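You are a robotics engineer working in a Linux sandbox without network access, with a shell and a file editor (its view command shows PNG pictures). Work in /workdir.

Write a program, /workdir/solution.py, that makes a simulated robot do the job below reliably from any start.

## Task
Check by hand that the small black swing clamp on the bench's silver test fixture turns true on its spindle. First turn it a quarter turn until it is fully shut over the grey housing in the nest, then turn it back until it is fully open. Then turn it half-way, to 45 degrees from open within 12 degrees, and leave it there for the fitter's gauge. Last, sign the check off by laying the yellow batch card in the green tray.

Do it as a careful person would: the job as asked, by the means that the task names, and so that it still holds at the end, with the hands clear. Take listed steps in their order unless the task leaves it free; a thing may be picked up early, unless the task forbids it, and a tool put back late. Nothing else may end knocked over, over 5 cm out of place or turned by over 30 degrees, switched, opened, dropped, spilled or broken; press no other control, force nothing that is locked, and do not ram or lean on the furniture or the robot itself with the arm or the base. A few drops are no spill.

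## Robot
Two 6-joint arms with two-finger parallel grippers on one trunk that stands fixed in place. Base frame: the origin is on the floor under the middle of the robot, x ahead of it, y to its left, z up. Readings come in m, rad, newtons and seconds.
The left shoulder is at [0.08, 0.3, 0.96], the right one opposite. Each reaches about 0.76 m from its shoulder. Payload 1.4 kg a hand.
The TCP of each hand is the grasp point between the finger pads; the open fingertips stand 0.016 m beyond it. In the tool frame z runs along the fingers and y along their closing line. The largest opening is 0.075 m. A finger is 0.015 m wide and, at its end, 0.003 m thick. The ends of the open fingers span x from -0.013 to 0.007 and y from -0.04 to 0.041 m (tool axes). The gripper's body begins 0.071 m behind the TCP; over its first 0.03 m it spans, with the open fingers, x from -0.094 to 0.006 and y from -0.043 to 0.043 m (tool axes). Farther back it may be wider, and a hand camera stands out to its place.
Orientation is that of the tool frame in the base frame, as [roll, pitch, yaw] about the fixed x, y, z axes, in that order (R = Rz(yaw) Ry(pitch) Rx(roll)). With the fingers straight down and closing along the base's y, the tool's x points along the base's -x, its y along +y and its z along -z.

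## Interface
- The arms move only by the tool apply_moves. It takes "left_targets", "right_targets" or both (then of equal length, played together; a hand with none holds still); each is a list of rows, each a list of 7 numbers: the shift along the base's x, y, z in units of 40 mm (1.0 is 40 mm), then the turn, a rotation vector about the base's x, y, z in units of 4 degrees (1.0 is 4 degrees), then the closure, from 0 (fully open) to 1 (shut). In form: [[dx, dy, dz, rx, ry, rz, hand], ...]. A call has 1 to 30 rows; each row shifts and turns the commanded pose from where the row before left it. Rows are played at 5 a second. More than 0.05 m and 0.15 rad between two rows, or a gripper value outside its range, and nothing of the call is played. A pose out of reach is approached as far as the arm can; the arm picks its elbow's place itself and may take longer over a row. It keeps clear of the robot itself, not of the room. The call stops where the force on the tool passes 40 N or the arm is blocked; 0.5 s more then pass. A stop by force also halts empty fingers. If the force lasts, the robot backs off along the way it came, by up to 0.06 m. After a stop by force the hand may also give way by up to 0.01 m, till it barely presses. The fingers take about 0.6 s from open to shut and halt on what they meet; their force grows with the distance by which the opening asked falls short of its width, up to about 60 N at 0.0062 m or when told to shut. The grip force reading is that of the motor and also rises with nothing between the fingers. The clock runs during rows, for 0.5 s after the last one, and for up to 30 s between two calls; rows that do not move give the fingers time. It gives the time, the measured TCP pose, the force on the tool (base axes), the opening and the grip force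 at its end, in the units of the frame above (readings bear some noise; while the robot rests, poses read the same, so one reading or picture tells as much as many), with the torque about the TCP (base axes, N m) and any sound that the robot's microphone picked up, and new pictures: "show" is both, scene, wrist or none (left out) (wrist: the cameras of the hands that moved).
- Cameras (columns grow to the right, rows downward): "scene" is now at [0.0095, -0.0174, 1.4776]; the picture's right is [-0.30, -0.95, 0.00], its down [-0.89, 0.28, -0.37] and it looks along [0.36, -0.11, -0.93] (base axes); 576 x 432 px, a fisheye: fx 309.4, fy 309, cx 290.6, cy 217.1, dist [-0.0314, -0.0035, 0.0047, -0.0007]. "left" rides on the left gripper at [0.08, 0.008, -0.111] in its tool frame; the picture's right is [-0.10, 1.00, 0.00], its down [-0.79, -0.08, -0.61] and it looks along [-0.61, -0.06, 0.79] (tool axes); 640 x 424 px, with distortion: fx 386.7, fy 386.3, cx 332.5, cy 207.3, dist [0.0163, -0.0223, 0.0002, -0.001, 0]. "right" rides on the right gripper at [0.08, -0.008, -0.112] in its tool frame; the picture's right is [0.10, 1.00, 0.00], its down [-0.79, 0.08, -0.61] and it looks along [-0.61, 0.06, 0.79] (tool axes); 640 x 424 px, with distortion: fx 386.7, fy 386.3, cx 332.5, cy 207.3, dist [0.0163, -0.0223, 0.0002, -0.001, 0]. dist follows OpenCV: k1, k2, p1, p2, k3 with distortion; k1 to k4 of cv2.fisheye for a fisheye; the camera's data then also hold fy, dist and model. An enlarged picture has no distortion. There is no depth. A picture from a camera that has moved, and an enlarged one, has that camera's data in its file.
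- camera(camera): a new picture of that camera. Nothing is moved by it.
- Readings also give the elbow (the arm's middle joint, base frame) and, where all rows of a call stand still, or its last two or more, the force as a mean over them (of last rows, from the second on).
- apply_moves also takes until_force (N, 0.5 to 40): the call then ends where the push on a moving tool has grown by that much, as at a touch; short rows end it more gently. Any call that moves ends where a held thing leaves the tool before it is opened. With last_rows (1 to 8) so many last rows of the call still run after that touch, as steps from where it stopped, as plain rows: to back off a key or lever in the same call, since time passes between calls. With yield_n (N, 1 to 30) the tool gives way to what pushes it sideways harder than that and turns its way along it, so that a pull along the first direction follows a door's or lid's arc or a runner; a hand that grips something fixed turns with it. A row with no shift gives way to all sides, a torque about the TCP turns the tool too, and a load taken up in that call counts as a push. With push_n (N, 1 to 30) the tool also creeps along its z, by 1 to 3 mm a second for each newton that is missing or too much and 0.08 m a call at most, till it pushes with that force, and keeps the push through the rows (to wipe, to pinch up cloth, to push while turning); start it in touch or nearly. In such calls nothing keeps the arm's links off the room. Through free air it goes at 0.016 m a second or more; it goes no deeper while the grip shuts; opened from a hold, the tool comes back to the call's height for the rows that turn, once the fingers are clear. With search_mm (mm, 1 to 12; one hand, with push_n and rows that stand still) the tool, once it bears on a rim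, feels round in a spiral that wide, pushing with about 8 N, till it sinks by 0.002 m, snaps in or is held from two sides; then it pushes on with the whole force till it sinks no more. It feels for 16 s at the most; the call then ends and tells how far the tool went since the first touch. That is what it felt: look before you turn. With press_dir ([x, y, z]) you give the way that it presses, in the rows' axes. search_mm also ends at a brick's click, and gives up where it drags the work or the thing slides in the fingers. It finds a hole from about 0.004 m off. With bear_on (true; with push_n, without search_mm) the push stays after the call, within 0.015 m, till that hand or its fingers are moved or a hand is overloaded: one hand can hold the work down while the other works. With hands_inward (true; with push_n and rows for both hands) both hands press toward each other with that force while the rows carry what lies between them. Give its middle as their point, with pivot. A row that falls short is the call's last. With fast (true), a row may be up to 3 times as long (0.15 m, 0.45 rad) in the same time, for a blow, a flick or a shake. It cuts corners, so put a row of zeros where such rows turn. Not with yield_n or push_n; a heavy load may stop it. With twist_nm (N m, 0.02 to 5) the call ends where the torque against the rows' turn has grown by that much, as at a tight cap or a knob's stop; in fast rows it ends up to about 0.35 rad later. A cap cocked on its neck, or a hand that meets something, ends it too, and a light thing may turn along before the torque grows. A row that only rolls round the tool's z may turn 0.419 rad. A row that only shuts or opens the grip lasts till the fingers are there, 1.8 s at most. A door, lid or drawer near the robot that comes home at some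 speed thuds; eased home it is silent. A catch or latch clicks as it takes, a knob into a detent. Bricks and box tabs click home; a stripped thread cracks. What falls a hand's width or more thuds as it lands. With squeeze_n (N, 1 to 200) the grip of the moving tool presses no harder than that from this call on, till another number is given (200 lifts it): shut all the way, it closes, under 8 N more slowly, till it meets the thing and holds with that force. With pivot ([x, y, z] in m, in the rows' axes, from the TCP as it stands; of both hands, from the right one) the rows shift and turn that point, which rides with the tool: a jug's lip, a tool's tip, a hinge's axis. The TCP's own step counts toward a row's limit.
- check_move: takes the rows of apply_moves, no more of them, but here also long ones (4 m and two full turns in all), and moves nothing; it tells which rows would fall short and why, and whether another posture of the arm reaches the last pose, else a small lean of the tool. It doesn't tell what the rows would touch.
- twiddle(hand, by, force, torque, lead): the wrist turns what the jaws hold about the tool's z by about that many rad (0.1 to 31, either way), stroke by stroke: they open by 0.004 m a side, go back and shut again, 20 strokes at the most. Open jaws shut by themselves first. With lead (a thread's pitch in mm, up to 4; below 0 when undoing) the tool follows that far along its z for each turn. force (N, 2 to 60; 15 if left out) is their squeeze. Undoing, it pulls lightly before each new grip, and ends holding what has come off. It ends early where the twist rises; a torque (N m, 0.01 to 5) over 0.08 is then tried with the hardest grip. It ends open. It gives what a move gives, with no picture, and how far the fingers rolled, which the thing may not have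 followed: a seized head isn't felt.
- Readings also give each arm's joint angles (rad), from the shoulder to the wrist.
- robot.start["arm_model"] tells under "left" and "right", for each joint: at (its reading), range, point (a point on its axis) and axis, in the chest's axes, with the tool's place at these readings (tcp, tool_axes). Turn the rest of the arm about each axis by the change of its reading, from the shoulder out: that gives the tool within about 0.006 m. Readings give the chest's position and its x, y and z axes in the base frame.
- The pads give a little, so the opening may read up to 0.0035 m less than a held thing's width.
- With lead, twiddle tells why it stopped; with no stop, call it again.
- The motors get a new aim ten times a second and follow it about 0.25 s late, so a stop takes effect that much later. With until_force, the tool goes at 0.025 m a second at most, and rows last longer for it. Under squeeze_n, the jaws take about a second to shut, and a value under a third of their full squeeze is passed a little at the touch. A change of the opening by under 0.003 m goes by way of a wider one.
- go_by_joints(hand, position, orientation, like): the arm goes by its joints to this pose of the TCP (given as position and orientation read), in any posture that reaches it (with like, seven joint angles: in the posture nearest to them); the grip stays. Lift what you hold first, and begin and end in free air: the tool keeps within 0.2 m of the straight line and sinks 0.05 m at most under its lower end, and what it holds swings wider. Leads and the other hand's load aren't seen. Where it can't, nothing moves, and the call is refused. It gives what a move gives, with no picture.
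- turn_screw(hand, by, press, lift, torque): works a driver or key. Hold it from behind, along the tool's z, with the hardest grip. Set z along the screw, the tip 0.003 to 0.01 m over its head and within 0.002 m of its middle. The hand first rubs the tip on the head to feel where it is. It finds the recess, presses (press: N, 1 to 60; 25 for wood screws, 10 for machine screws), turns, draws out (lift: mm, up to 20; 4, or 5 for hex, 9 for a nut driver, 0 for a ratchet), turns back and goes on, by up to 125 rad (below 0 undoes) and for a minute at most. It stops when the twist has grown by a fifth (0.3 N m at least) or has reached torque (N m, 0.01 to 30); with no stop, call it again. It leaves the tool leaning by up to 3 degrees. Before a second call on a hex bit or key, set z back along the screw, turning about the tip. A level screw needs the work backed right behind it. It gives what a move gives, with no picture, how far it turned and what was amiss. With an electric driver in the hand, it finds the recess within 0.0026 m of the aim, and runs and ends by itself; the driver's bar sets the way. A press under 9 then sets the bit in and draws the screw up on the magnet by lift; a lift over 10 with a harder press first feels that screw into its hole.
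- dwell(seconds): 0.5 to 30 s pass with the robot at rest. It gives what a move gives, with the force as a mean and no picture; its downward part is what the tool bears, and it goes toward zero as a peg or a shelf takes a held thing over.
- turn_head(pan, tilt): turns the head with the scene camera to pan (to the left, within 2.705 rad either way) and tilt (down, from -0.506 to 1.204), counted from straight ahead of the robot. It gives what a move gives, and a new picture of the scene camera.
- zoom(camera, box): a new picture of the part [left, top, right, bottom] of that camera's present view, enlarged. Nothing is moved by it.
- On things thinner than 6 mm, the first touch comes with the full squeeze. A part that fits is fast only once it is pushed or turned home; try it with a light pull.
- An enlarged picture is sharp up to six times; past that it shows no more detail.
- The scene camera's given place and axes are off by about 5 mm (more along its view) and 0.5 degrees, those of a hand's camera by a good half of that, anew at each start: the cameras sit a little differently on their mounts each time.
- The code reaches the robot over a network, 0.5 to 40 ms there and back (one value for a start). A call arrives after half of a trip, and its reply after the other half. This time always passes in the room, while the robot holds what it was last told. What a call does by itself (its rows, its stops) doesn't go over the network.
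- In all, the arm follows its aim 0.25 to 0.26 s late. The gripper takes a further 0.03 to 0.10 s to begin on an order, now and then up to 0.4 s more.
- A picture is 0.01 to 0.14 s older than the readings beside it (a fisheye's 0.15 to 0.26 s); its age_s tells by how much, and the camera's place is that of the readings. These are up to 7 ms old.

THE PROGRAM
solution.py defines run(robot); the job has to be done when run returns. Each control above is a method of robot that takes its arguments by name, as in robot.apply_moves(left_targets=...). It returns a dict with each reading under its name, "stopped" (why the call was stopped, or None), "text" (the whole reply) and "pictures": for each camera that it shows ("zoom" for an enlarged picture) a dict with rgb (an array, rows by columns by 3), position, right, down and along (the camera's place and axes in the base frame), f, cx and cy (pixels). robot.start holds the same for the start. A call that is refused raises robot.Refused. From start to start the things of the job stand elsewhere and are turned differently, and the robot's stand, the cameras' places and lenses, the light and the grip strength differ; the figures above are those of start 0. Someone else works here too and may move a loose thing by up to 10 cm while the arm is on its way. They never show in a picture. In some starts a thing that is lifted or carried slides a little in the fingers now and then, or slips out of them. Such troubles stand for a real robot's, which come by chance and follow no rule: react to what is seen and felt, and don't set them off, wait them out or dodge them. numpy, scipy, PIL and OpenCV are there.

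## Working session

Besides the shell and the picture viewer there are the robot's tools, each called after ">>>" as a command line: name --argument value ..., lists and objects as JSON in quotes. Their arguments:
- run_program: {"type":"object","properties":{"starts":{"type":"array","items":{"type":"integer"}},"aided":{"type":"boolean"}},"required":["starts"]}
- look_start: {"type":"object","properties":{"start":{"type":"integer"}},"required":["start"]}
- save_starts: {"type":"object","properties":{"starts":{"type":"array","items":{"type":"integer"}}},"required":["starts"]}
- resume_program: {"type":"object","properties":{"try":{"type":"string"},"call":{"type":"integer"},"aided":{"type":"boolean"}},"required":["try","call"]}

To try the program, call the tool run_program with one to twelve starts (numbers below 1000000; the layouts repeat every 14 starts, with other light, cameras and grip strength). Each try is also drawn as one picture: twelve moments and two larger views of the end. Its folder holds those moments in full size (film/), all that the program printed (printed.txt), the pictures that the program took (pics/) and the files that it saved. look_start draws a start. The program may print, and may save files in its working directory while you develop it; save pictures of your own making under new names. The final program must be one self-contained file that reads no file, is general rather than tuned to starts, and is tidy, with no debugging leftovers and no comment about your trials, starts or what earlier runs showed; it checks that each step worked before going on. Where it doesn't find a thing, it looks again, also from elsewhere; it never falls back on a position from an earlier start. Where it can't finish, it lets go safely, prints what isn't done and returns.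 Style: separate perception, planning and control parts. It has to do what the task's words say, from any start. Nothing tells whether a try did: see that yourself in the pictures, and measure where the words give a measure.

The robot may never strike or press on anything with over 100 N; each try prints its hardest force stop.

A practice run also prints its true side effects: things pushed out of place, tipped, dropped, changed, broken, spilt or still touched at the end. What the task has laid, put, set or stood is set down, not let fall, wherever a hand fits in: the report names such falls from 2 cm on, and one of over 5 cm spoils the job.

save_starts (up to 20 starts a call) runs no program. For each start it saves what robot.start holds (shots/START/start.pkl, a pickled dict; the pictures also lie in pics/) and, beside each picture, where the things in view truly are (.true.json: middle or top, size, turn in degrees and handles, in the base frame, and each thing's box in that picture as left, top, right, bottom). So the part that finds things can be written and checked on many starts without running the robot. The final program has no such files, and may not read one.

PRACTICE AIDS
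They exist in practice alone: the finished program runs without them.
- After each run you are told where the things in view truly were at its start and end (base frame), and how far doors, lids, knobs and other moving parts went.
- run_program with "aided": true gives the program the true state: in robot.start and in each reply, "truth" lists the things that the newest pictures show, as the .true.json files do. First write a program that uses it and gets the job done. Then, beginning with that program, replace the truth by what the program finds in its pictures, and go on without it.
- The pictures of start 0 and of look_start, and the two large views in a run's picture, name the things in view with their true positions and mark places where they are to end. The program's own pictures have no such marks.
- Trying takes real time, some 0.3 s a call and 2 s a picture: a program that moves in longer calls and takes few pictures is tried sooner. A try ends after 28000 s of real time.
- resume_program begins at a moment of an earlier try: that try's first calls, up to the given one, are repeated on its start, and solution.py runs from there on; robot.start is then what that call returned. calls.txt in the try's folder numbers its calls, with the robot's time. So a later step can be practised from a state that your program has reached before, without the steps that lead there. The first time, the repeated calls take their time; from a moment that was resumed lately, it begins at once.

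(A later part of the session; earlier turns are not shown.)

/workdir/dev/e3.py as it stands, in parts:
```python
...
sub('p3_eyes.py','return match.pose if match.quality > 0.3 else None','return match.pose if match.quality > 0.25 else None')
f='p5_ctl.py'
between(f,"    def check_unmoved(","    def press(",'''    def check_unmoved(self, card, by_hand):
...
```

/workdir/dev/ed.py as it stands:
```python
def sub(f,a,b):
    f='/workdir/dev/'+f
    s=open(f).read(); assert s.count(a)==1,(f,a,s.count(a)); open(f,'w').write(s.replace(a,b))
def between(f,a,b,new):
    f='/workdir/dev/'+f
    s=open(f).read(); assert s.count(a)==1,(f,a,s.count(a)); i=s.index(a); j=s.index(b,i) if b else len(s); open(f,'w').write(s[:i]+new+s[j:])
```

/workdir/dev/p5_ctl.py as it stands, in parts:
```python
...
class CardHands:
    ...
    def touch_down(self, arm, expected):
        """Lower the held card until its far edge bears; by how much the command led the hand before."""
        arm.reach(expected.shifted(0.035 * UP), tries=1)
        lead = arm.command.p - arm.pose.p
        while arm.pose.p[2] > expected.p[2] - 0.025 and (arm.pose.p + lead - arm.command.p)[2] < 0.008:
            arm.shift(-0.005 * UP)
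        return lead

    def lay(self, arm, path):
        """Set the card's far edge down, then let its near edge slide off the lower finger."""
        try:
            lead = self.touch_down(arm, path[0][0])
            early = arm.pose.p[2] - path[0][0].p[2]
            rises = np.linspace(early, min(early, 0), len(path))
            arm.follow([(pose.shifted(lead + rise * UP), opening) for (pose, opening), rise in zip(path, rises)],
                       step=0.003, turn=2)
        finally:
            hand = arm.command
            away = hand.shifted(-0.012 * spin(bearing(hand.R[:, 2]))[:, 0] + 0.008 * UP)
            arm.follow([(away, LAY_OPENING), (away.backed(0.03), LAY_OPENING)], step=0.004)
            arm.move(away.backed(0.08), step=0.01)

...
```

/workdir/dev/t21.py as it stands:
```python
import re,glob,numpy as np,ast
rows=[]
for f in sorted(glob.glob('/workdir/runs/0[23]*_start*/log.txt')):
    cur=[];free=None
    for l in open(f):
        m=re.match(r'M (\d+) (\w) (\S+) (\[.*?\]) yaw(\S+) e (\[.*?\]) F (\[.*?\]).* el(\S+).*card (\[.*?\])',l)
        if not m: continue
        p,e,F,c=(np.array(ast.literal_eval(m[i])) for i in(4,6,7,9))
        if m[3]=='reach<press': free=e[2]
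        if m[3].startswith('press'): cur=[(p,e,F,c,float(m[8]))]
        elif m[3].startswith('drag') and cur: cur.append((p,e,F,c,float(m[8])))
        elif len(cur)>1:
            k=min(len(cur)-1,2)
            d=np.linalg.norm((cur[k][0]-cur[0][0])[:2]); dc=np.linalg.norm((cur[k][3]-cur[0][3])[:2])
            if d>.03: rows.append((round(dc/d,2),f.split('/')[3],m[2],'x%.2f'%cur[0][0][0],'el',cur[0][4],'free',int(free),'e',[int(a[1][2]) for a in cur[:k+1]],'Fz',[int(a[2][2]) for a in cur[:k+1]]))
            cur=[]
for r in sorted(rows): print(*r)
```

```bash
cd /workdir/runs; for s in 4 103 101 16 49 68; do echo "== $s"; grep -E "V plan_lay" 033_start$s/log.txt | tail -1; grep -E "fine|<lay|lay<" 033_start$s/log.txt | sed 's/Tz.*el//; s/M [0-9]* . //; s/yaw[-0-9]*//' | cut -c1-130 | head -22; done; cd ../dev; python3 t21.py | grep 033_ | cut -c1-130
```

```text
== 4
V plan_lay [[[0.412, -0.144, 0.944] -26.714 0.014] [-0.028, 0.056] 126.948] q [] cpu0.8
touch_down<lay [0.412, -0.147, 0.979]  e [1, 1, 7] F [0, 1, 2] 1.53     card [0.442, -0.194, 0.95] -83.0 28
touch_down<lay [0.412, -0.147, 0.974]  e [1, 0, 7] F [0, 0, 2] 1.54     card [0.442, -0.194, 0.945] -83.0 28
touch_down<lay [0.412, -0.147, 0.969]  e [1, 0, 7] F [1, 0, 2] 1.55     card [0.442, -0.195, 0.941] -83.0 28
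touch_down<lay [0.412, -0.147, 0.964]  e [1, 0, 6] F [0, 0, 2] 1.56     card [0.442, -0.195, 0.935] -83.0 28
touch_down<lay [0.412, -0.148, 0.959]  e [1, 0, 7] F [0, 0, 2] 1.57     card [0.443, -0.195, 0.931] -83.0 28
touch_down<lay [0.412, -0.148, 0.953]  e [1, 0, 6] F [0, 1, 2] 1.57     card [0.443, -0.195, 0.925] -83.0 28
touch_down<lay [0.412, -0.148, 0.948]  e [1, -1, 6] F [-1, -1, 2] 1.58     card [0.443, -0.195, 0.919] -83.0 28
touch_down<lay [0.412, -0.149, 0.945]  e [1, -1, 8] F [0, 0, 1] 1.59     card [0.443, -0.196, 0.917] -82.0 28
touch_down<lay [0.412, -0.15, 0.943]  e [1, -2, 11] F [0, 0, 2] 1.60     card [0.443, -0.197, 0.916] -82.0 27
touch_down<lay [0.413, -0.151, 0.941]  e [2, -3, 14] F [0, 0, 3] 1.61     card [0.444, -0.199, 0.915] -82.0 26
touch_down<lay [0.413, -0.152, 0.939]  e [2, -5, 17] F [0, 1, 3] 1.61     card [0.445, -0.2, 0.914] -82.0 26
M fine [0.4139, -0.1514, 0.9391] dip27 F [2, -4, 1] w 0.0  [[0.445, -0.2, 0.914], -82.0, 26]
M fine [0.4125, -0.1477, 0.9324] dip34 F [-3, 7, 0] w 0.0041  [[0.444, -0.199, 0.909], -81.0, 24]
M fine [0.4148, -0.1477, 0.9228] dip41 F [-3, 6, -1] w 0.0103  [[0.447, -0.202, 0.903], -83.0, 19]
M fine [0.4197, -0.1507, 0.9185] dip48 F [-3, 5, 0] w 0.0184  [[0.452, -0.207, 0.898], -84.0, 16]
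M fine [0.4249, -0.1549, 0.9136] dip54 F [-4, 6, -1] w 0.0283  [[0.46, -0.213, 0.89], -86.0, 9]
M fine [0.428, -0.1561, 0.9113] dip57 F [-5, 7, 0] w 0.0344  [[0.464, -0.214, 0.884], -89.0, 0]
M fine [0.4226, -0.1532, 0.9117] dip57 F [4, -7, 0] w 0.0342  [[0.463, -0.213, 0.884], -89.0, 0]
M fine [0.4136, -0.1472, 0.918] dip58 F [7, -10, 1] w 0.0344  [[0.463, -0.213, 0.884], -89.0, 0]
M fine [0.4056, -0.1447, 0.9312] dip58 F [4, -7, 0] w 0.0344  [[0.463, -0.213, 0.884], -89.0, 0]
M fine [0.4056, -0.1447, 0.9312] dip58 F [4, -6, 1] w 0.0344  [[0.463, -0.213, 0.884], -89.0, 0]
lay<transfer [0.381, -0.132, 0.973]  e [1, -2, -9] F [3, -4, 0] 0.92     card [0.463, -0.213, 0.884] -89.0 0
== 103
V plan_lay [[[0.449, -0.139, 0.953] -73.301 0.007] [0.006, 0.079] 29.816] q [] cpu0.9
touch_down<lay [0.451, -0.141, 0.988]  e [-1, 0, 8] F [0, 0, 2] 1.75     card [0.466, -0.206, 0.974] 139.0 23
touch_down<lay [0.451, -0.141, 0.982]  e [-1, 0, 8] F [0, 1, 2] 1.76     card [0.466, -0.206, 0.968] 139.0 23
touch_down<lay [0.451, -0.141, 0.978]  e [-1, 0, 8] F [0, 0, 3] 1.77     card [0.466, -0.205, 0.963] 139.0 23
touch_down<lay [0.451, -0.141, 0.972]  e [-1, 0, 8] F [0, 0, 2] 1.78     card [0.466, -0.205, 0.958] 139.0 23
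touch_down<lay [0.451, -0.141, 0.968]  e [-1, 0, 8] F [0, 0, 2] 1.78     card [0.467, -0.205, 0.953] 140.0 23
touch_down<lay [0.452, -0.141, 0.963]  e [-1, 0, 8] F [-3, 1, 2] 1.79     card [0.467, -0.205, 0.949] 140.0 23
touch_down<lay [0.452, -0.141, 0.958]  e [0, 0, 8] F [0, 0, 2] 1.80     card [0.467, -0.205, 0.943] 140.0 23
touch_down<lay [0.452, -0.141, 0.952]  e [-1, 0, 8] F [-1, 0, 2] 1.81     card [0.467, -0.204, 0.938] 140.0 23
touch_down<lay [0.452, -0.141, 0.948]  e [0, 0, 8] F [-1, 0, 3] 1.81     card [0.467, -0.205, 0.933] 140.0 23
touch_down<lay [0.452, -0.141, 0.943]  e [0, 0, 8] F [0, -1, 2] 1.82     card [0.467, -0.205, 0.929] 140.0 23
touch_down<lay [0.452, -0.141, 0.938]  e [-1, 0, 8] F [0, 0, 2] 1.83     card [0.467, -0.204, 0.923] 140.0 23
touch_down<lay [0.452, -0.142, 0.932]  e [0, -1, 8] F [0, 0, 2] 1.83     card [0.468, -0.205, 0.918] 140.0 23
touch_down<lay [0.452, -0.142, 0.928]  e [0, 0, 8] F [0, 0, 3] 1.84     card [0.467, -0.204, 0.913] 140.0 23
M fine [0.4497, -0.1394, 0.9195] dip30 F [-6, 6, 0] w 0.0022  [[0.468, -0.203, 0.908], 138.0, 20]
M fine [0.4524, -0.1407, 0.9143] dip38 F [-8, 5, 0] w 0.0068  [[0.471, -0.209, 0.903], 138.0, 16]
M fine [0.4552, -0.1474, 0.9138] dip44 F [-4, 5, 1] w 0.0167  [[0.475, -0.215, 0.9], 136.0, 14]
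M fine [0.4582, -0.1559, 0.9141] dip50 F [-1, 2, 2] w 0.0257  [[0.48, -0.224, 0.895], 134.0, 10]
M fine [0.4612, -0.1601, 0.912] dip55 F [-4, 4, 3] w 0.0334  [[0.484, -0.225, 0.884], 131.0, 0]
M fine [0.4597, -0.1554, 0.9127] dip55 F [5, -5, 3] w 0.0334  [[0.482, -0.222, 0.884], 131.0, 0]
M fine [0.4532, -0.1455, 0.9128] dip57 F [3, -4, -1] w 0.0334  [[0.478, -0.219, 0.884], 131.0, 0]
M fine [0.4481, -0.134, 0.9187] dip58 F [3, -3, 0] w 0.0337  [[0.478, -0.219, 0.884], 131.0, 0]
M fine [0.4481, -0.134, 0.9187] dip58 F [2, -4, 0] w 0.0337  [[0.478, -0.219, 0.884], 131.0, 0]
== 101
V plan_lay [[[0.449, -0.294, 0.94] -25.706 0.026] [0.014, 0.05] -117.808] q [] cpu0.7
touch_down<lay [0.45, -0.294, 0.974]  e [-1, 0, 4] F [-1, 1, 3] 2.29     card [0.484, -0.325, 0.951] -90.0 31
touch_down<lay [0.451, -0.294, 0.97]  e [0, 0, 5] F [0, 1, 3] 2.29     card [0.485, -0.325, 0.947] -90.0 31
touch_down<lay [0.452, -0.294, 0.965]  e [0, 0, 5] F [-1, 1, 0] 2.30     card [0.485, -0.325, 0.942] -90.0 31
touch_down<lay [0.452, -0.295, 0.96]  e [0, 0, 5] F [0, 2, 2] 2.31     card [0.485, -0.326, 0.937] -90.0 31
touch_down<lay [0.451, -0.295, 0.955]  e [0, -1, 5] F [0, 1, 2] 2.33     card [0.485, -0.326, 0.932] -90.0 31
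touch_down<lay [0.452, -0.295, 0.95]  e [0, 0, 5] F [0, 1, 2] 2.34     card [0.486, -0.326, 0.927] -90.0 31
touch_down<lay [0.452, -0.294, 0.946]  e [1, 0, 6] F [0, 1, 2] 2.34     card [0.486, -0.326, 0.923] -90.0 31
touch_down<lay [0.452, -0.295, 0.941]  e [0, -1, 6] F [0, 1, 1] 2.36     card [0.485, -0.326, 0.918] -90.0 31
touch_down<lay [0.453, -0.294, 0.937]  e [1, 0, 7] F [0, 1, 3] 2.37     card [0.487, -0.326, 0.914] -90.0 30
touch_down<lay [0.454, -0.294, 0.936]  e [3, 0, 11] F [-1, 0, 3] 2.37     card [0.488, -0.326, 0.914] -90.0 30
touch_down<lay [0.456, -0.295, 0.934]  e [4, -1, 14] F [-1, 1, 4] 2.38     card [0.49, -0.327, 0.913] -90.0 29
M fine [0.4532, -0.2954, 0.9353] dip31 F [1, 1, -3] w 0.0  [[0.487, -0.327, 0.913], -90.0, 30]
M fine [0.45, -0.2963, 0.9248] dip38 F [-3, -1, 0] w 0.0056  [[0.487, -0.328, 0.907], -91.0, 19]
M fine [0.4542, -0.2982, 0.9197] dip44 F [-3, -1, -2] w 0.0121  [[0.497, -0.326, 0.884], -97.0, 0]
M fine [0.4592, -0.3003, 0.9147] dip50 F [-4, -1, 0] w 0.0211  [[0.497, -0.326, 0.884], -97.0, 0]
M fine [0.4638, -0.3028, 0.909] dip56 F [-5, -1, -1] w 0.031  [[0.497, -0.326, 0.884], -97.0, 0]
M fine [0.4667, -0.3037, 0.908] dip58 F [-3, 0, -1] w 0.0341  [[0.497, -0.326, 0.884], -97.0, 0]
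M fine [0.4598, -0.2979, 0.9131] dip58 F [5, 1, 1] w 0.0341  [[0.497, -0.326, 0.884], -97.0, 0]
M fine [0.4496, -0.2944, 0.9237] dip59 F [2, 0, -1] w 0.0341  [[0.497, -0.326, 0.884], -97.0, 0]
M fine [0.4406, -0.2912, 0.933] dip59 F [0, -1, -4] w 0.0341  [[0.497, -0.326, 0.884], -97.0, 0]
M fine [0.4405, -0.2913, 0.9329] dip59 F [0, -1, -2] w 0.0341  [[0.497, -0.326, 0.884], -97.0, 0]
lay<transfer [0.418, -0.28, 0.977]  e [-1, -1, -5] F [2, 0, -2] 1.90     card [0.497, -0.326, 0.884] -97.0 0
== 16
V plan_lay [[[0.411, -0.289, 0.932] -59.635 0.022] [-0.02, 0.053] 138.148] q [] cpu0.7
touch_down<lay [0.415, -0.288, 0.965]  e [1, 0, 5] F [-1, 0, 1] 1.82     card [0.464, -0.32, 0.947] 168.0 26
touch_down<lay [0.416, -0.288, 0.96]  e [2, 0, 5] F [0, 1, 2] 1.83     card [0.465, -0.32, 0.942] 168.0 26
touch_down<lay [0.416, -0.288, 0.955]  e [2, 0, 4] F [0, 0, 3] 1.84     card [0.465, -0.32, 0.937] 168.0 26
touch_down<lay [0.416, -0.288, 0.95]  e [2, 0, 4] F [0, 0, 2] 1.85     card [0.465, -0.32, 0.932] 168.0 26
touch_down<lay [0.416, -0.288, 0.946]  e [2, 0, 5] F [0, 0, 2] 1.85     card [0.465, -0.32, 0.928] 168.0 26
touch_down<lay [0.415, -0.289, 0.94]  e [1, 0, 5] F [0, 1, 2] 1.87     card [0.464, -0.321, 0.922] 168.0 26
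touch_down<lay [0.415, -0.288, 0.935]  e [1, 0, 4] F [-1, -2, 1] 1.88     card [0.464, -0.321, 0.917] 168.0 26
touch_down<lay [0.415, -0.289, 0.933]  e [1, 0, 7] F [0, 0, 2] 1.89     card [0.465, -0.321, 0.915] 167.0 26
touch_down<lay [0.416, -0.289, 0.931]  e [2, -1, 10] F [0, 1, 3] 1.89     card [0.466, -0.321, 0.914] 167.0 25
touch_down<lay [0.417, -0.29, 0.928]  e [3, -1, 12] F [-1, 1, 4] 1.90     card [0.467, -0.322, 0.913] 167.0 24
touch_down<lay [0.418, -0.29, 0.926]  e [4, -2, 15] F [0, 1, 5] 1.91     card [0.468, -0.323, 0.912] 167.0 23
M fine [0.4166, -0.29, 0.9273] dip27 F [3, 2, 1] w 0.0  [[0.467, -0.323, 0.912], 167.0, 23]
M fine [0.4135, -0.2911, 0.9175] dip34 F [0, 1, 1] w 0.0045  [[0.466, -0.325, 0.906], 167.0, 22]
M fine [0.4156, -0.2934, 0.9158] dip40 F [0, 3, 2] w 0.01  [[0.468, -0.328, 0.904], 166.0, 23]
M fine [0.4193, -0.2977, 0.9144] dip46 F [-2, 1, 6] w 0.0186  [[0.471, -0.332, 0.902], 166.0, 22]
M fine [0.4236, -0.3037, 0.9123] dip53 F [-2, 1, 5] w 0.0286  [[0.475, -0.337, 0.898], 167.0, 20]
M fine [0.4255, -0.3059, 0.9113] dip56 F [-5, 0, 6] w 0.034  [[0.475, -0.337, 0.897], 167.0, 20]
M fine [0.4209, -0.301, 0.9117] dip56 F [-3, -2, 2] w 0.0342  [[0.474, -0.337, 0.895], 169.0, 16]
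M fine [0.4096, -0.2927, 0.916] dip57 F [-2, -3, -3] w 0.0343  [[0.472, -0.341, 0.884], 174.0, 0]
M fine [0.4049, -0.2861, 0.9238] dip58 F [1, -1, -2] w 0.0343  [[0.472, -0.341, 0.884], 174.0, 0]
M fine [0.405, -0.2861, 0.9239] dip58 F [0, 0, -2] w 0.0343  [[0.472, -0.341, 0.884], 174.0, 0]
lay<transfer [0.393, -0.262, 0.966]  e [0, -2, -6] F [0, -1, -2] 1.62     card [0.472, -0.341, 0.884] 174.0 0
== 49
V plan_lay [[[0.441, -0.134, 0.948] -69.084 0.029] [-0.035, 0.042] 1.675] q [] cpu0.9
touch_down<lay [0.442, -0.135, 0.983]  e [0, 0, 7] F [0, 0, 3] 1.70     card [0.46, -0.171, 0.926] 105.0 37
touch_down<lay [0.443, -0.136, 0.982]  e [0, -1, 11] F [0, 0, 3] 1.71     card [0.461, -0.173, 0.925] 105.0 36
touch_down<lay [0.444, -0.137, 0.981]  e [1, -2, 15] F [-1, 0, 2] 1.72     card [0.462, -0.174, 0.925] 105.0 36
M fine [0.4427, -0.1375, 0.9814] dip32 F [0, 1, 1] w 0.0  [[0.462, -0.174, 0.925], 105.0, 36]
M fine [0.4429, -0.138, 0.9734] dip36 F [-4, 5, 1] w 0.0024  [[0.463, -0.175, 0.921], 107.0, 32]
M fine [0.4456, -0.1397, 0.9605] dip41 F [-2, 1, 1] w 0.0084  [[0.47, -0.18, 0.91], 110.0, 24]
M fine [0.4442, -0.14, 0.9477] dip46 F [-4, 4, -1] w 0.0136  [[0.47, -0.182, 0.902], 112.0, 16]
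M fine [0.4458, -0.1435, 0.939] dip50 F [-3, 4, -1] w 0.0204  [[0.474, -0.19, 0.884], 112.0, 0]
M fine [0.4477, -0.1473, 0.9306] dip54 F [-3, 5, -2] w 0.0276  [[0.474, -0.19, 0.884], 112.0, 0]
M fine [0.4513, -0.1535, 0.927] dip57 F [-4, 5, 0] w 0.0356  [[0.474, -0.19, 0.884], 112.0, 0]
M fine [0.4462, -0.1451, 0.9248] dip58 F [4, -6, 0] w 0.0344  [[0.473, -0.189, 0.884], 112.0, 0]
M fine [0.4414, -0.1373, 0.9342] dip58 F [7, -9, 2] w 0.0344  [[0.473, -0.189, 0.884], 112.0, 0]
M fine [0.4395, -0.1291, 0.947] dip59 F [3, -3, 0] w 0.0344  [[0.473, -0.189, 0.884], 112.0, 0]
M fine [0.4395, -0.1291, 0.9469] dip59 F [3, -4, 0] w 0.0344  [[0.473, -0.189, 0.884], 112.0, 0]
lay<transfer [0.43, -0.103, 0.988]  e [0, 0, -8] F [5, -6, 0] 1.19     card [0.473, -0.189, 0.884] 112.0 0
== 68
V plan_lay [[[0.343, -0.31, 0.952] 17.607 0.021] [-0.026, 0.056] -63.958] q [] cpu0.7
touch_down<lay [0.343, -0.31, 0.989]  e [0, -1, 3] F [-1, 1, 2] 2.75     card [0.389, -0.263, 0.947] 88.0 32
touch_down<lay [0.344, -0.31, 0.985]  e [1, -1, 4] F [0, 0, 3] 2.77     card [0.39, -0.263, 0.943] 88.0 32
touch_down<lay [0.344, -0.309, 0.979]  e [1, 0, 4] F [0, 0, 2] 2.79     card [0.39, -0.263, 0.937] 88.0 32
touch_down<lay [0.344, -0.309, 0.975]  e [1, 0, 4] F [-1, -1, 2] 2.81     card [0.39, -0.263, 0.933] 88.0 32
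touch_down<lay [0.345, -0.309, 0.97]  e [1, 0, 4] F [-2, -2, 4] 2.83     card [0.391, -0.263, 0.928] 88.0 32
touch_down<lay [0.344, -0.309, 0.964]  e [1, 0, 3] F [-2, -1, 2] 2.85     card [0.391, -0.263, 0.922] 88.0 32
touch_down<lay [0.344, -0.309, 0.96]  e [1, 0, 4] F [-1, -1, 3] 2.86     card [0.391, -0.263, 0.918] 88.0 32
touch_down<lay [0.346, -0.31, 0.958]  e [3, -1, 7] F [0, 0, 4] 2.88     card [0.393, -0.263, 0.917] 88.0 31
touch_down<lay [0.347, -0.309, 0.957]  e [4, 0, 11] F [-1, 0, 2] 2.90     card [0.395, -0.263, 0.917] 88.0 30
touch_down<lay [0.349, -0.31, 0.954]  e [6, 0, 14] F [-1, 0, 4] 2.92     card [0.397, -0.263, 0.916] 87.0 29
M fine [0.3475, -0.3091, 0.9568] dip29 F [1, -2, -2] w 0.0  [[0.395, -0.263, 0.917], 88.0, 30]
M fine [0.3449, -0.3087, 0.9434] dip37 F [-2, -1, 0] w 0.004  [[0.394, -0.263, 0.907], 85.0, 31]
M fine [0.348, -0.3075, 0.9376] dip43 F [-1, -1, -2] w 0.0099  [[0.394, -0.266, 0.884], 87.0, 0]
M fine [0.3524, -0.3061, 0.933] dip49 F [-2, -1, -1] w 0.0189  [[0.394, -0.266, 0.884], 87.0, 0]
M fine [0.3577, -0.3049, 0.9266] dip55 F [-1, -1, -2] w 0.0288  [[0.394, -0.266, 0.884], 87.0, 0]
M fine [0.3614, -0.3036, 0.9238] dip58 F [-3, 0, -3] w 0.0338  [[0.394, -0.266, 0.884], 87.0, 0]
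M fine [0.3514, -0.3074, 0.9318] dip58 F [2, 1, -2] w 0.0338  [[0.394, -0.266, 0.884], 87.0, 0]
M fine [0.3422, -0.3089, 0.9423] dip59 F [0, 1, -2] w 0.0338  [[0.394, -0.266, 0.884], 87.0, 0]
M fine [0.3341, -0.3123, 0.9542] dip59 F [1, 0, -3] w 0.0338  [[0.394, -0.266, 0.884], 87.0, 0]
M fine [0.3345, -0.3128, 0.955] dip59 F [-1, 1, -2] w 0.0338  [[0.394, -0.266, 0.884], 87.0, 0]
lay<transfer [0.31, -0.32, 0.998]  e [0, -1, -3] F [0, 1, -1] 2.31     card [0.394, -0.266, 0.884] 87.0 0
0.82 033_start103 l x0.47 el 1.27 free 7 e [27, 23, 20] Fz [11, 6, 5]
0.83 033_start49 l x0.58 el 1.1 free 9 e [38, 36, 32] Fz [12, 5, 6]
0.84 033_start16 l x0.54 el 1.24 free -6 e [19, 17, 15] Fz [7, 4, 3]
0.84 033_start68 l x0.41 el 1.5 free 6 e [27, 24, 21] Fz [12, 7, 5]
0.88 033_start101 r x0.52 el 1.26 free 7 e [33, 29, 26] Fz [12, 6, 4]
0.89 033_start4 l x0.57 el 1.23 free -5 e [26, 22, 18] Fz [7, 4, 3]
```

```bash
cd /workdir/dev; cat > /tmp/e.py <<'EOF'
from ed import *
sub('p5_ctl.py',"expected.p[2] - 0.025 and","expected.p[2] - 0.03 and")
sub('p5_ctl.py','''            early = arm.pose.p[2] - path[0][0].p[2]
            rises = np.linspace(early, min(early, 0), len(path))
''','''            rises = np.linspace(arm.pose.p[2] - path[0][0].p[2], 0, len(path))
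''')
EOF
PYTHONPATH=. python3 /tmp/e.py; cd ../runs; cat 030_start110/printed.txt; awk '/survey/{n++} n<2' 031_start110/log.txt | grep -v "V tray" | cut -c1-210 | sed -n 5,135p
```

```text
The clamp stands at 90 degrees from open.
Trying again: the left arm was stopped: stopped in row 4 (left hand): the held thing left the tool; the commanded pose is now the measured one
Trying again: the hand does not get to the clamp's tab
Stopped, as the clamp did not get to 0 degrees. Not done: open the clamp, set the clamp half-way, lay the card in the tray.
M 17 l travel<come_near [0.527, 0.454, 1.013] yaw18 e [-106, 277, -29] F [-3, 1, 0] Tz -0.05 w 0.066 el1.76     card [0.4, 0.052, 0.88] 59.0 0
M 21 l travel<come_near [0.634, 0.178, 1.048] yaw-12 e [0, 1, 7] F [0, 0, 1] Tz -0.02 w 0.066 el1.93     ang 0.0
V find [(0.760 0.148 1.030 h-93.8 t4.8) [-1.4, -0.3, -3.0] 0.680] q [0.76, 0.41, 0.77, 0.5] cpu1.7
M 25 l come_near [0.685, 0.166, 1.048] yaw-12 e [-2, 2, 3] F [-6, 2, 0] Tz -0.02 w 0.066 el1.65     ang 0.0
V find [(0.755 0.150 1.030 h-91.6 t4.8) [-1.4, -0.3, -3.0] 0.680] q [0.8, 0.4, 0.78, 0.39] cpu2.0
V grip_range [-8 -52.149 24.851] q [] cpu0.5
V plan_stroke [True -18.118 -8 0.000 42.969] q [] cpu0.5
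M 28 l circle_to<take_hold [0.677, 0.175, 1.051] yaw-18 e [2, -1, -12] F [1, -1, -2] Tz 0.06 w 0.066 el1.72     ang 0.0
M 30 l take_hold<turn_to [0.689, 0.165, 1.046] yaw-18 e [-2, 2, -1] F [-6, 1, 1] Tz -0.03 w 0.066 el1.65     ang 0.0
V find [(0.755 0.151 1.031 h-91.8 t4.6) [-1.4, -0.3, -3.0] 0.680] q [0.83, 0.52, 0.78, 0.51] cpu1.9
M 33 l reach<take_hold [0.708, 0.158, 1.066] yaw-18 e [-2, 2, 5] F [-5, 1, -1] Tz -0.05 w 0.066 el1.51     ang 0.0
M 34 l reach<take_hold [0.708, 0.157, 1.06] yaw-18 e [-1, 1, 5] F [-3, 2, 0] Tz -0.04 w 0.066 el1.51     ang 0.0
V find [(0.753 0.152 1.031 h-91.3 t4.6) [-1.4, -0.3, -3.0] 0.680] q [0.81, 0.5, 0.83, 0.54] cpu2.2
M 37 l reach<take_hold [0.722, 0.153, 1.063] yaw-18 e [-2, 1, 5] F [-6, 2, 0] Tz -0.02 w 0.066 el1.41     ang 0.0
M 41 l reach<take_hold [0.751, 0.145, 1.067] yaw-18 e [-2, 1, 5] F [-6, 1, -1] Tz -0.02 w 0.066 el1.18     ang 0.0
M 44 l set_jaws<take_hold [0.752, 0.144, 1.068] yaw-18 e [-2, 1, 6] F [-6, 2, -1] Tz -0.02 w 0.0395 el1.17     ang 0.0
M 48 l swing<turn_to [0.76, 0.147, 1.067] yaw23 e [1, 1, 9] F [-4, 3, 1] Tz -0.05 w 0.0395 el0.62     ang 42.1
M 50 l set_jaws<let_go [0.758, 0.148, 1.066] yaw24 e [0, 3, 8] F [-5, 2, -1] Tz -0.07 w 0.0655 el0.61     ang 42.1
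M 54 l let_go<turn_to [0.68, 0.107, 1.06] yaw24 e [3, -1, -9] F [6, -3, -1] Tz -0.07 w 0.0655 el1.22     ang 42.1
M 58 l circle_to<inspect [0.688, 0.224, 1.066] yaw-50 e [-2, -3, 5] F [-7, -2, 0] Tz 0.05 w 0.0655 el1.33     ang 42.1
V clamp_angle 42.085 q [0.65, 0.36, 0.29, 0.8] cpu0.7
V grip_range [-8 -52.069 25.931] q [] cpu0.4
V plan_stroke [False -48.033 -8 42.085 90.000] q [] cpu0.4
M 60 l circle_to<take_hold [0.695, 0.215, 1.063] yaw-48 e [-2, 1, 3] F [-12, -1, 0] Tz -0.01 w 0.0403 el1.32     ang 42.1
M 62 l take_hold<turn_to [0.707, 0.2, 1.049] yaw-48 e [-3, 0, 4] F [-5, 0, 0] Tz -0.05 w 0.0403 el1.25     ang 42.1
V find [(0.752 0.151 1.032 h-49.4 t2.0) [-1.4, -0.3, -3.0] 0.680] q [0.81, 0.29, 0.8, 0.3] cpu1.3
M 64 l reach<take_hold [0.72, 0.186, 1.059] yaw-48 e [-3, 0, 6] F [-7, 1, 0] Tz -0.05 w 0.0403 el1.14     ang 42.1
V find [(0.753 0.150 1.034 h-50.5 t0.9) [-1.4, -0.3, -3.0] 0.680] q [0.83, 0.37, 0.84, 0.28] cpu1.8
M 68 l reach<take_hold [0.733, 0.173, 1.061] yaw-48 e [-2, 1, 5] F [-9, 1, -1] Tz -0.02 w 0.0403 el1.01     ang 42.1
M 71 l reach<take_hold [0.754, 0.15, 1.066] yaw-48 e [-1, 1, 5] F [-8, 0, 0] Tz -0.04 w 0.0403 el0.75     ang 42.1
M 74 l set_jaws<take_hold [0.754, 0.15, 1.066] yaw-48 e [-1, 0, 5] F [-6, 1, 0] Tz -0.02 w 0.0075 el0.74     ang 42.7
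M 78 l swing<turn_home [0.756, 0.152, 1.061] yaw-7 e [1, 1, 4] F [2, 0, 1] Tz -0.3 w 0.0074 el1.17     ang 82.9
M 80 l swing<turn_home [0.756, 0.152, 1.061] yaw-6 e [2, 1, 4] F [1, 2, 0] Tz -0.24 w 0.0074 el1.17     ang 85.0
M 81 l swing<turn_home [0.756, 0.152, 1.061] yaw-4 e [2, 1, 4] F [0, 2, 0] Tz -0.2 w 0.0074 el1.16     ang 86.9
M 82 l swing<turn_home [0.756, 0.153, 1.061] yaw-2 e [2, 1, 4] F [-2, 2, 0] Tz -0.27 w 0.0074 el1.15     ang 88.6
M 84 l swing<turn_home [0.756, 0.153, 1.061] yaw0 e [2, 1, 4] F [-3, 2, 0] Tz -0.38 w 0.0074 el1.13 click    ang 90.0
M 85 l swing<turn_home [0.756, 0.152, 1.061] yaw2 e [2, 1, 4] F [-6, 5, 0] Tz -0.9 w 0.0079 el1.12     ang 90.0
M 87 l set_jaws<let_go [0.755, 0.154, 1.06] yaw4 e [1, 2, 4] F [-5, 2, 1] Tz -0.07 w 0.0399 el1.12     ang 90.0
M 91 l let_go<turn_to [0.669, 0.144, 1.058] yaw4 e [4, -1, -9] F [6, -1, -1] Tz -0.05 w 0.0399 el1.66     ang 90.0
M 94 l circle_to<inspect [0.689, 0.223, 1.063] yaw-50 e [0, -3, 3] F [-7, 0, 0] Tz 0.05 w 0.0399 el1.32     ang 90.0
V clamp_angle 90.258 q [0.27, 0.57, 0.89, 0.89] cpu0.9
The clamp stands at 90 degrees from open.
V grip_range [-8 -52.208 25.792] q [] cpu0.5
V plan_stroke [False 0.141 -8 90.258 37.910] q [] cpu0.5
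M 98 l circle_to<take_hold [0.666, 0.15, 1.061] yaw0 e [-3, 0, 3] F [-7, 3, 0] Tz 0.0 w 0.0399 el1.71     ang 90.0
M 100 l take_hold<turn_to [0.685, 0.147, 1.042] yaw1 e [-3, -3, -1] F [-4, 1, 0] Tz 0.01 w 0.0399 el1.62     ang 90.0
V find [(0.760 0.155 1.032 h-1.4 t1.7) [-1.4, -0.3, -3.0] 0.680] q [0.85, 0.32, 0.85, 0.47] cpu1.9
M 103 l reach<take_hold [0.712, 0.154, 1.057] yaw0 e [-3, -3, 3] F [-10, 2, 0] Tz 0.04 w 0.0399 el1.46     ang 90.0
M 104 l reach<take_hold [0.713, 0.155, 1.054] yaw-0 e [-2, -3, 4] F [-5, 1, 0] Tz 0.03 w 0.0399 el1.46     ang 90.0
V find [(0.756 0.156 1.032 h-0.2 t5.2) [-1.4, -0.3, -3.0] 0.680] q [0.86, 0.3, 0.86, 0.42] cpu1.8
M 107 l reach<take_hold [0.725, 0.156, 1.056] yaw0 e [-3, -3, 4] F [-6, 2, 0] Tz 0.04 w 0.0399 el1.38     ang 90.0
M 111 l reach<take_hold [0.757, 0.156, 1.06] yaw0 e [-2, -2, 5] F [-8, 1, -1] Tz 0.0 w 0.0399 el1.14     ang 90.0
M 113 l set_jaws<take_hold [0.757, 0.156, 1.061] yaw-0 e [-2, -3, 5] F [-5, 1, 0] Tz -0.21 w 0.0074 el1.13     ang 90.0
M 118 l swing<turn_to [0.754, 0.151, 1.067] yaw-51 e [-6, -4, 7] F [1, 1, 2] Tz -0.06 w 0.0075 el0.58     ang 39.4
M 120 l set_jaws<let_go [0.757, 0.153, 1.067] yaw-51 e [-3, -2, 7] F [0, 0, 1] Tz -0.09 w 0.0395 el0.58     ang 39.4
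M 124 l let_go<turn_to [0.705, 0.222, 1.057] yaw-50 e [4, -3, -14] F [2, 0, -1] Tz 0.05 w 0.0395 el1.20     ang 39.4
M 125 l circle_to<inspect [0.694, 0.229, 1.042] yaw-49 e [2, -2, -12] F [9, 1, -1] Tz 0.01 w 0.0395 el1.32     ang 39.4
V clamp_angle 39.469 q [0.58, 0.33, 0.22, 0.79] cpu0.7
V grip_range [-8 -51.710 25.290] q [] cpu0.5
V plan_stroke [True 25.290 -8 39.469 0.000] q [] cpu0.5
M 130 l circle_to<take_hold [0.68, 0.12, 1.062] yaw26 e [0, 0, 1] F [-5, 3, -1] Tz -0.01 w 0.0665 el1.26     ang 39.4
M 132 l take_hold<turn_to [0.697, 0.12, 1.047] yaw26 e [-3, -1, 2] F [-7, 2, 0] Tz 0.06 w 0.0665 el1.16     ang 39.4
V find [(0.759 0.156 1.037 h-52.2 t5.4) [-1.4, -0.3, -3.0] 0.680] q [0.73, 0.5, 0.73, 0.45] cpu2.2
M 136 l reach<take_hold [0.719, 0.128, 1.063] yaw25 e [-4, -2, 4] F [-7, 3, 0] Tz 0.05 w 0.0665 el0.99     ang 39.4
V find [(0.757 0.155 1.035 h-46.4 t4.1) [-1.4, -0.3, -3.0] 0.680] q [0.69, 0.68, 0.68, 0.75] cpu2.3
M 139 l reach<take_hold [0.735, 0.135, 1.063] yaw25 e [-3, -2, 4] F [-6, 2, 0] Tz 0.09 w 0.0665 el0.85     ang 39.4
M 143 l reach<take_hold [0.761, 0.148, 1.068] yaw25 e [-3, -2, 4] F [-6, 2, 1] Tz 0.08 w 0.0665 el0.52     ang 39.4
M 146 l set_jaws<take_hold [0.762, 0.149, 1.061] yaw26 e [-2, 0, -3] F [-1, 0, 0] Tz 0.04 w 0.0401 el0.49     ang 39.7
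M 149 l swing<turn_home [0.758, 0.148, 1.06] yaw-6 e [-2, 1, -7] F [-8, -1, 0] Tz 0.28 w 0.0394 el1.14     ang 13.2
M 151 l swing<turn_home [0.758, 0.147, 1.06] yaw-8 e [-1, 0, -7] F [-2, 0, 0] Tz 0.05 w 0.0392 el1.14  stopped in row 4 (left hand): the force on the tool passed its limit at 40 N (the readings are from after t
Trying again: the left arm was stopped: stopped in row 4 (left hand): the force on the tool passed its limit at 40 N (the readings are from after the stop); the commanded pose is now the measured one
M 152 l set_jaws<let_go [0.758, 0.147, 1.06] yaw-8 e [0, 0, 0] F [-1, 0, 0] Tz -0.01 w 0.0662 el1.14     ang 13.7
M 157 l let_go<turn_to [0.674, 0.16, 1.063] yaw-8 e [4, 0, -8] F [6, 0, -1] Tz -0.05 w 0.0662 el1.69     ang 13.7
M 159 l circle_to<inspect [0.693, 0.229, 1.068] yaw-50 e [-1, -1, 6] F [-6, -1, 0] Tz 0.03 w 0.0662 el1.29     ang 13.7
V clamp_angle 12.918 q [0.3, 0.19, 0.24, 0.85] cpu0.9
V grip_range [-12 -51.765 25.235] q [] cpu0.7
V plan_stroke [True 12.800 -12 12.918 0.000] q [] cpu0.7
M 164 l circle_to<take_hold [0.676, 0.139, 1.064] yaw13 e [-1, 3, 4] F [-1, 1, -1] Tz 0.01 w 0.0662 el1.55     ang 13.7
M 166 l take_hold<turn_to [0.693, 0.133, 1.051] yaw13 e [-2, 1, 4] F [-6, 3, 1] Tz 0.0 w 0.0662 el1.45     ang 13.7
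V find [(0.756 0.153 1.032 h-76.4 t4.8) [-1.4, -0.3, -3.0] 0.680] q [0.82, 0.51, 0.83, 0.51] cpu2.0
M 169 l reach<take_hold [0.71, 0.134, 1.059] yaw13 e [-3, 0, 6] F [-5, 2, 1] Tz 0.06 w 0.0662 el1.33     ang 13.7
M 170 l reach<take_hold [0.71, 0.134, 1.057] yaw13 e [-2, -1, 6] F [-5, 1, 2] Tz 0.04 w 0.0662 el1.33     ang 13.7
V find [(0.756 0.156 1.033 h-78.0 t5.2) [-1.4, -0.3, -3.0] 0.680] q [0.85, 0.78, 0.85, 0.77] cpu1.4
M 173 l reach<take_hold [0.728, 0.142, 1.061] yaw13 e [-2, 0, 6] F [-6, 2, 0] Tz 0.05 w 0.0662 el1.22     ang 13.7
M 176 l reach<take_hold [0.755, 0.146, 1.069] yaw13 e [-2, -1, 7] F [-9, 3, 0] Tz 0.06 w 0.0662 el0.99     ang 13.7
M 179 l set_jaws<take_hold [0.756, 0.148, 1.066] yaw13 e [-1, 1, 5] F [-6, 1, 0] Tz 0.06 w 0.0396 el0.99     ang 14.0
M 180 l swing<turn_home [0.756, 0.148, 1.066] yaw7 e [-1, 0, 4] F [1, -2, 0] Tz 0.16 w 0.0397 el1.08     ang 8.1
M 182 l swing<turn_home [0.755, 0.148, 1.066] yaw6 e [-1, 0, 4] F [0, -2, 0] Tz 0.18 w 0.0397 el1.10     ang 6.7
M 183 l swing<turn_home [0.755, 0.148, 1.066] yaw3 e [-1, 0, 3] F [0, -2, -1] Tz 0.21 w 0.0397 el1.13     ang 4.3
M 184 l swing<turn_home [0.755, 0.148, 1.066] yaw1 e [-1, 0, 3] F [-3, -1, 0] Tz 0.21 w 0.0396 el1.15     ang 2.7
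M 186 l swing<turn_home [0.754, 0.148, 1.066] yaw-0 e [-1, 0, 3] F [-2, -2, 0] Tz 0.24 w 0.0396 el1.17     ang 0.6
M 187 l swing<turn_home [0.754, 0.148, 1.066] yaw-2 e [-1, 0, 3] F [0, -2, 0] Tz 0.64 w 0.0396 el1.17     ang -0.0
M 189 l set_jaws<let_go [0.755, 0.145, 1.067] yaw-4 e [0, -3, 4] F [1, -1, 0] Tz 0.06 w 0.0656 el1.17     ang -0.0
M 193 l let_go<turn_to [0.671, 0.154, 1.06] yaw-5 e [5, 0, -8] F [5, -1, -2] Tz -0.03 w 0.0656 el1.73     ang -0.0
M 196 l circle_to<inspect [0.692, 0.228, 1.059] yaw-50 e [-1, -2, 4] F [-6, 0, 1] Tz 0.02 w 0.0656 el1.32     ang -0.0
V clamp_angle -0.088 q [0.14, 0.11, 0.26, 0.8] cpu0.7
The clamp stands at -0 degrees from open.
V grip_range [-8 -51.708 25.292] q [] cpu0.4
V plan_stroke [True -18.206 -8 -0.088 43.409] q [] cpu0.4
M 199 l circle_to<take_hold [0.68, 0.183, 1.058] yaw-19 e [4, 1, -7] F [5, 0, -1] Tz -0.03 w 0.0656 el1.70     ang -0.0
M 200 l take_hold<turn_to [0.692, 0.169, 1.05] yaw-19 e [-1, 1, 0] F [-4, 1, 0] Tz -0.05 w 0.0656 el1.64     ang -0.0
V find [(0.755 0.151 1.031 h-92.5 t4.8) [-1.4, -0.3, -3.0] 0.680] q [0.79, 0.45, 0.8, 0.45] cpu2.0
M 204 l reach<take_hold [0.708, 0.16, 1.065] yaw-18 e [-1, 2, 5] F [-6, 2, 0] Tz -0.04 w 0.0656 el1.51     ang -0.0
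M 205 l reach<take_hold [0.709, 0.159, 1.058] yaw-18 e [-1, 2, 3] F [-5, 2, -1] Tz -0.05 w 0.0656 el1.51     ang -0.0
V find [(0.753 0.151 1.031 h-91.5 t4.6) [-1.4, -0.3, -3.0] 0.680] q [0.79, 0.5, 0.8, 0.5] cpu2.1
M 208 l reach<take_hold [0.722, 0.153, 1.066] yaw-18 e [-1, 2, 5] F [-6, 3, 0] Tz -0.05 w 0.0656 el1.41     ang -0.0
M 209 l reach<take_hold [0.723, 0.153, 1.062] yaw-18 e [-1, 2, 5] F [-6, 1, 0] Tz -0.02 w 0.0656 el1.40     ang -0.0
M 212 l reach<take_hold [0.753, 0.144, 1.069] yaw-18 e [1, 2, 6] F [-9, 1, -1] Tz -0.03 w 0.0656 el1.16     ang -0.0
M 215 l set_jaws<take_hold [0.753, 0.144, 1.068] yaw-18 e [1, 2, 6] F [-6, 1, 1] Tz -0.08 w 0.0395 el1.16     ang 0.1
M 220 l swing<turn_to [0.761, 0.147, 1.068] yaw25 e [2, 3, 10] F [9, -3, 4] Tz 0.13 w 0.0394 el0.49     ang 44.0
M 222 l set_jaws<let_go [0.762, 0.148, 1.066] yaw25 e [4, 4, 8] F [1, 0, 0] Tz -0.01 w 0.0664 el0.48     ang 44.0
M 226 l let_go<turn_to [0.683, 0.106, 1.059] yaw25 e [5, 1, -10] F [6, -2, -1] Tz -0.03 w 0.0664 el1.19     ang 43.4
M 230 l circle_to<inspect [0.691, 0.226, 1.067] yaw-50 e [2, -1, 5] F [-8, -2, 0] Tz 0.03 w 0.0664 el1.29     ang 43.4
V clamp_angle 43.502 q [0.84, 0.36, 0.29, 0.8] cpu0.7
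The clamp stands at 44 degrees from open.
M 235 l travel<rest [0.565, 0.491, 1.051] yaw-2 e [331, -16, 2] F [2, 0, 0] Tz 0.02 w 0.0664 el1.43     card [0.4, 0.052, 0.88] 59.0 0
M 239 l travel<rest [0.24, 0.508, 1.048] yaw48 e [6, 2, -1] F [0, 0, 0] Tz 0.02 w 0.0664 el1.58     card [0.4, 0.052, 0.88] 59.0 0
```

```bash
cd /workdir/runs; sed -n 60,140p 030_start110/calls.txt | tr '\n' ';' | cut -c1-2500; echo; ls 030_start110/pics | grep png | tail -30 | tr '\n' ' '; cat ../dev/t18.py; cat ../dev/dv.py | head -40
```

```text
60 118.1 s apply_moves;61 122.6 s apply_moves;62 123.5 s apply_moves;63 123.5 s zoom;64 128.3 s apply_moves;65 129.9 s apply_moves;66 129.9 s camera;67 132.7 s apply_moves;68 132.7 s camera;69 135.7 s apply_moves;70 139.6 s apply_moves;71 142.1 s apply_moves;72 146.0 s apply_moves;73 147.9 s apply_moves;74 149.2 s apply_moves;75 150.5 s apply_moves;76 151.8 s apply_moves;77 153.1 s apply_moves;78 154.4 s apply_moves;79 156.2 s apply_moves;80 158.1 s apply_moves;81 162.6 s apply_moves;82 164.5 s apply_moves;83 164.5 s zoom;84 167.7 s apply_moves;85 169.1 s apply_moves;86 169.1 s camera;87 171.6 s apply_moves;88 172.5 s apply_moves;89 172.5 s camera;90 175.8 s apply_moves;91 179.7 s apply_moves;92 182.2 s apply_moves;93 185.9 s apply_moves;94 188.4 s apply_moves;95 192.9 s apply_moves;96 193.9 s apply_moves;97 193.9 s zoom;98 198.9 s apply_moves;99 200.4 s apply_moves;100 200.4 s camera;101 203.7 s apply_moves;102 204.6 s apply_moves;103 204.6 s camera;104 207.3 s apply_moves;105 211.2 s apply_moves;106 213.5 s apply_moves;107 217.2 s apply_moves;108 218.5 s apply_moves;109 219.8 s apply_moves;110 221.2 s apply_moves;111 222.5 s apply_moves;112 223.8 s apply_moves;113 225.1 s apply_moves;114 226.4 s apply_moves;115 227.7 s apply_moves;116 229.6 s apply_moves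;117 230.9 s apply_moves;118 232.2 s apply_moves;119 234.1 s apply_moves;120 238.6 s apply_moves;121 240.3 s apply_moves;122 240.3 s zoom;123 243.4 s apply_moves;124 244.8 s apply_moves;125 244.8 s camera;126 247.5 s apply_moves;127 248.4 s apply_moves;128 248.4 s camera;129 251.2 s apply_moves;130 255.1 s apply_moves;131 257.8 s apply_moves;132 260.9 s apply_moves;133 263.5 s apply_moves;134 268.0 s apply_moves;135 268.9 s apply_moves;136 268.9 s zoom;137 274.1 s apply_moves;138 275.6 s apply_moves;139 275.6 s camera;140 278.5 s apply_moves;

022_left.png 026_left.png 037_zoom.png 041_left.png 045_left.png 062_zoom.png 066_left.png 070_left.png 081_zoom.png 085_left.png 087_left.png 106_zoom.png 109_left.png 112_left.png 122_zoom.png 126_left.png 129_left.png 151_zoom.png 154_left.png 157_left.png 167_zoom.png 170_left.png 172_left.png 193_zoom.png 197_left.png 199_left.png 208_zoom.png 211_left.png 213_left.png 219_zoom.png from dv import *
import re,os
for d in sorted(glob.glob('/workdir/runs/02[07]_start*')+glob.glob('/workdir/runs/017_start*')):
    i=int(d.split('start')[1]); f=d+'/log.txt' if os.path.exists(d+'/log.txt') else d+'/printed.txt'
    txt=open(f).read()
    m=re.findall(r'V find \[\((0\.7\d+) (\S+) (1\.\d+)',txt)
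    if not m: continue
    post=np.median(np.array(m,float),0)
    K=Kinematics(start(i),'left'); out=[]
    for b in (0.45,):
        Kinematics.LEAST_BEND=b
        dip,lo,hi=grip_range(K,post,-90); out.append((dip,int(hi-lo)))
    print(i,post,out)
import pickle,json,glob,sys
from PIL import Image
for f in ('p1_head','p2_see','p3_eyes','p4_plan','p5_ctl'): exec(open('/workdir/dev/'+f+'.py').read())
def load(path):
    path=path.replace('.png','')
    p=json.load(open(path+'.json')); p={k:(np.array(v) if isinstance(v,list) else v) for k,v in p.items()}
    p['rgb']=np.array(Image.open(path+'.png').convert('RGB')); return p
def start(i): return pickle.load(open(f'/workdir/shots/{i}/start.pkl','rb'))
def truth(i): return {t['name']:t for c in('left','right','scene') for t in json.load(open(f'/workdir/shots/{i}/pics/000_{c}.true.json'))['things']}
def draw(pic,model,pose,k=2,size=None,flip=False):
    im=cv2.resize((255*(pic['rgb']/255.)**.75).astype(np.uint8),None,fx=k,fy=k,interpolation=cv2.INTER_CUBIC)
    o=outline(pic,model,pose,3.)
    for q,s in zip(o.pixels,o.signs): cv2.circle(im,tuple(int(round((v+.5)*k-.5)) for v in q),1,[(0,255,255),(255,0,0),(255,0,255)][s],-1)
    if size:
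        w,h=size;c=o.pixels.mean(0)*k if len(o.pixels) else (0,0)
        im=cv2.copyMakeBorder(im,h,h,w,w,cv2.BORDER_CONSTANT); u,v=int(c[0])+w,int(c[1])+h
        im=im[v-h//2:v+h//2,u-w//2:u+w//2]
    return im[::-1,::-1] if flip else im
def grid(ims,cols,name='a'):
    ims=list(ims)
    while len(ims)%cols: ims.append(ims[0]*0)
    Image.fromarray(np.vstack([np.hstack(ims[i:i+cols]) for i in range(0,len(ims),cols)])).save(f'/workdir/pics/{name}.png')
def tcp(s,side): return Pose(np.array(s[side+'_position']),Rotation.from_euler('xyz',s[side+'_orientation']).as_matrix())
```

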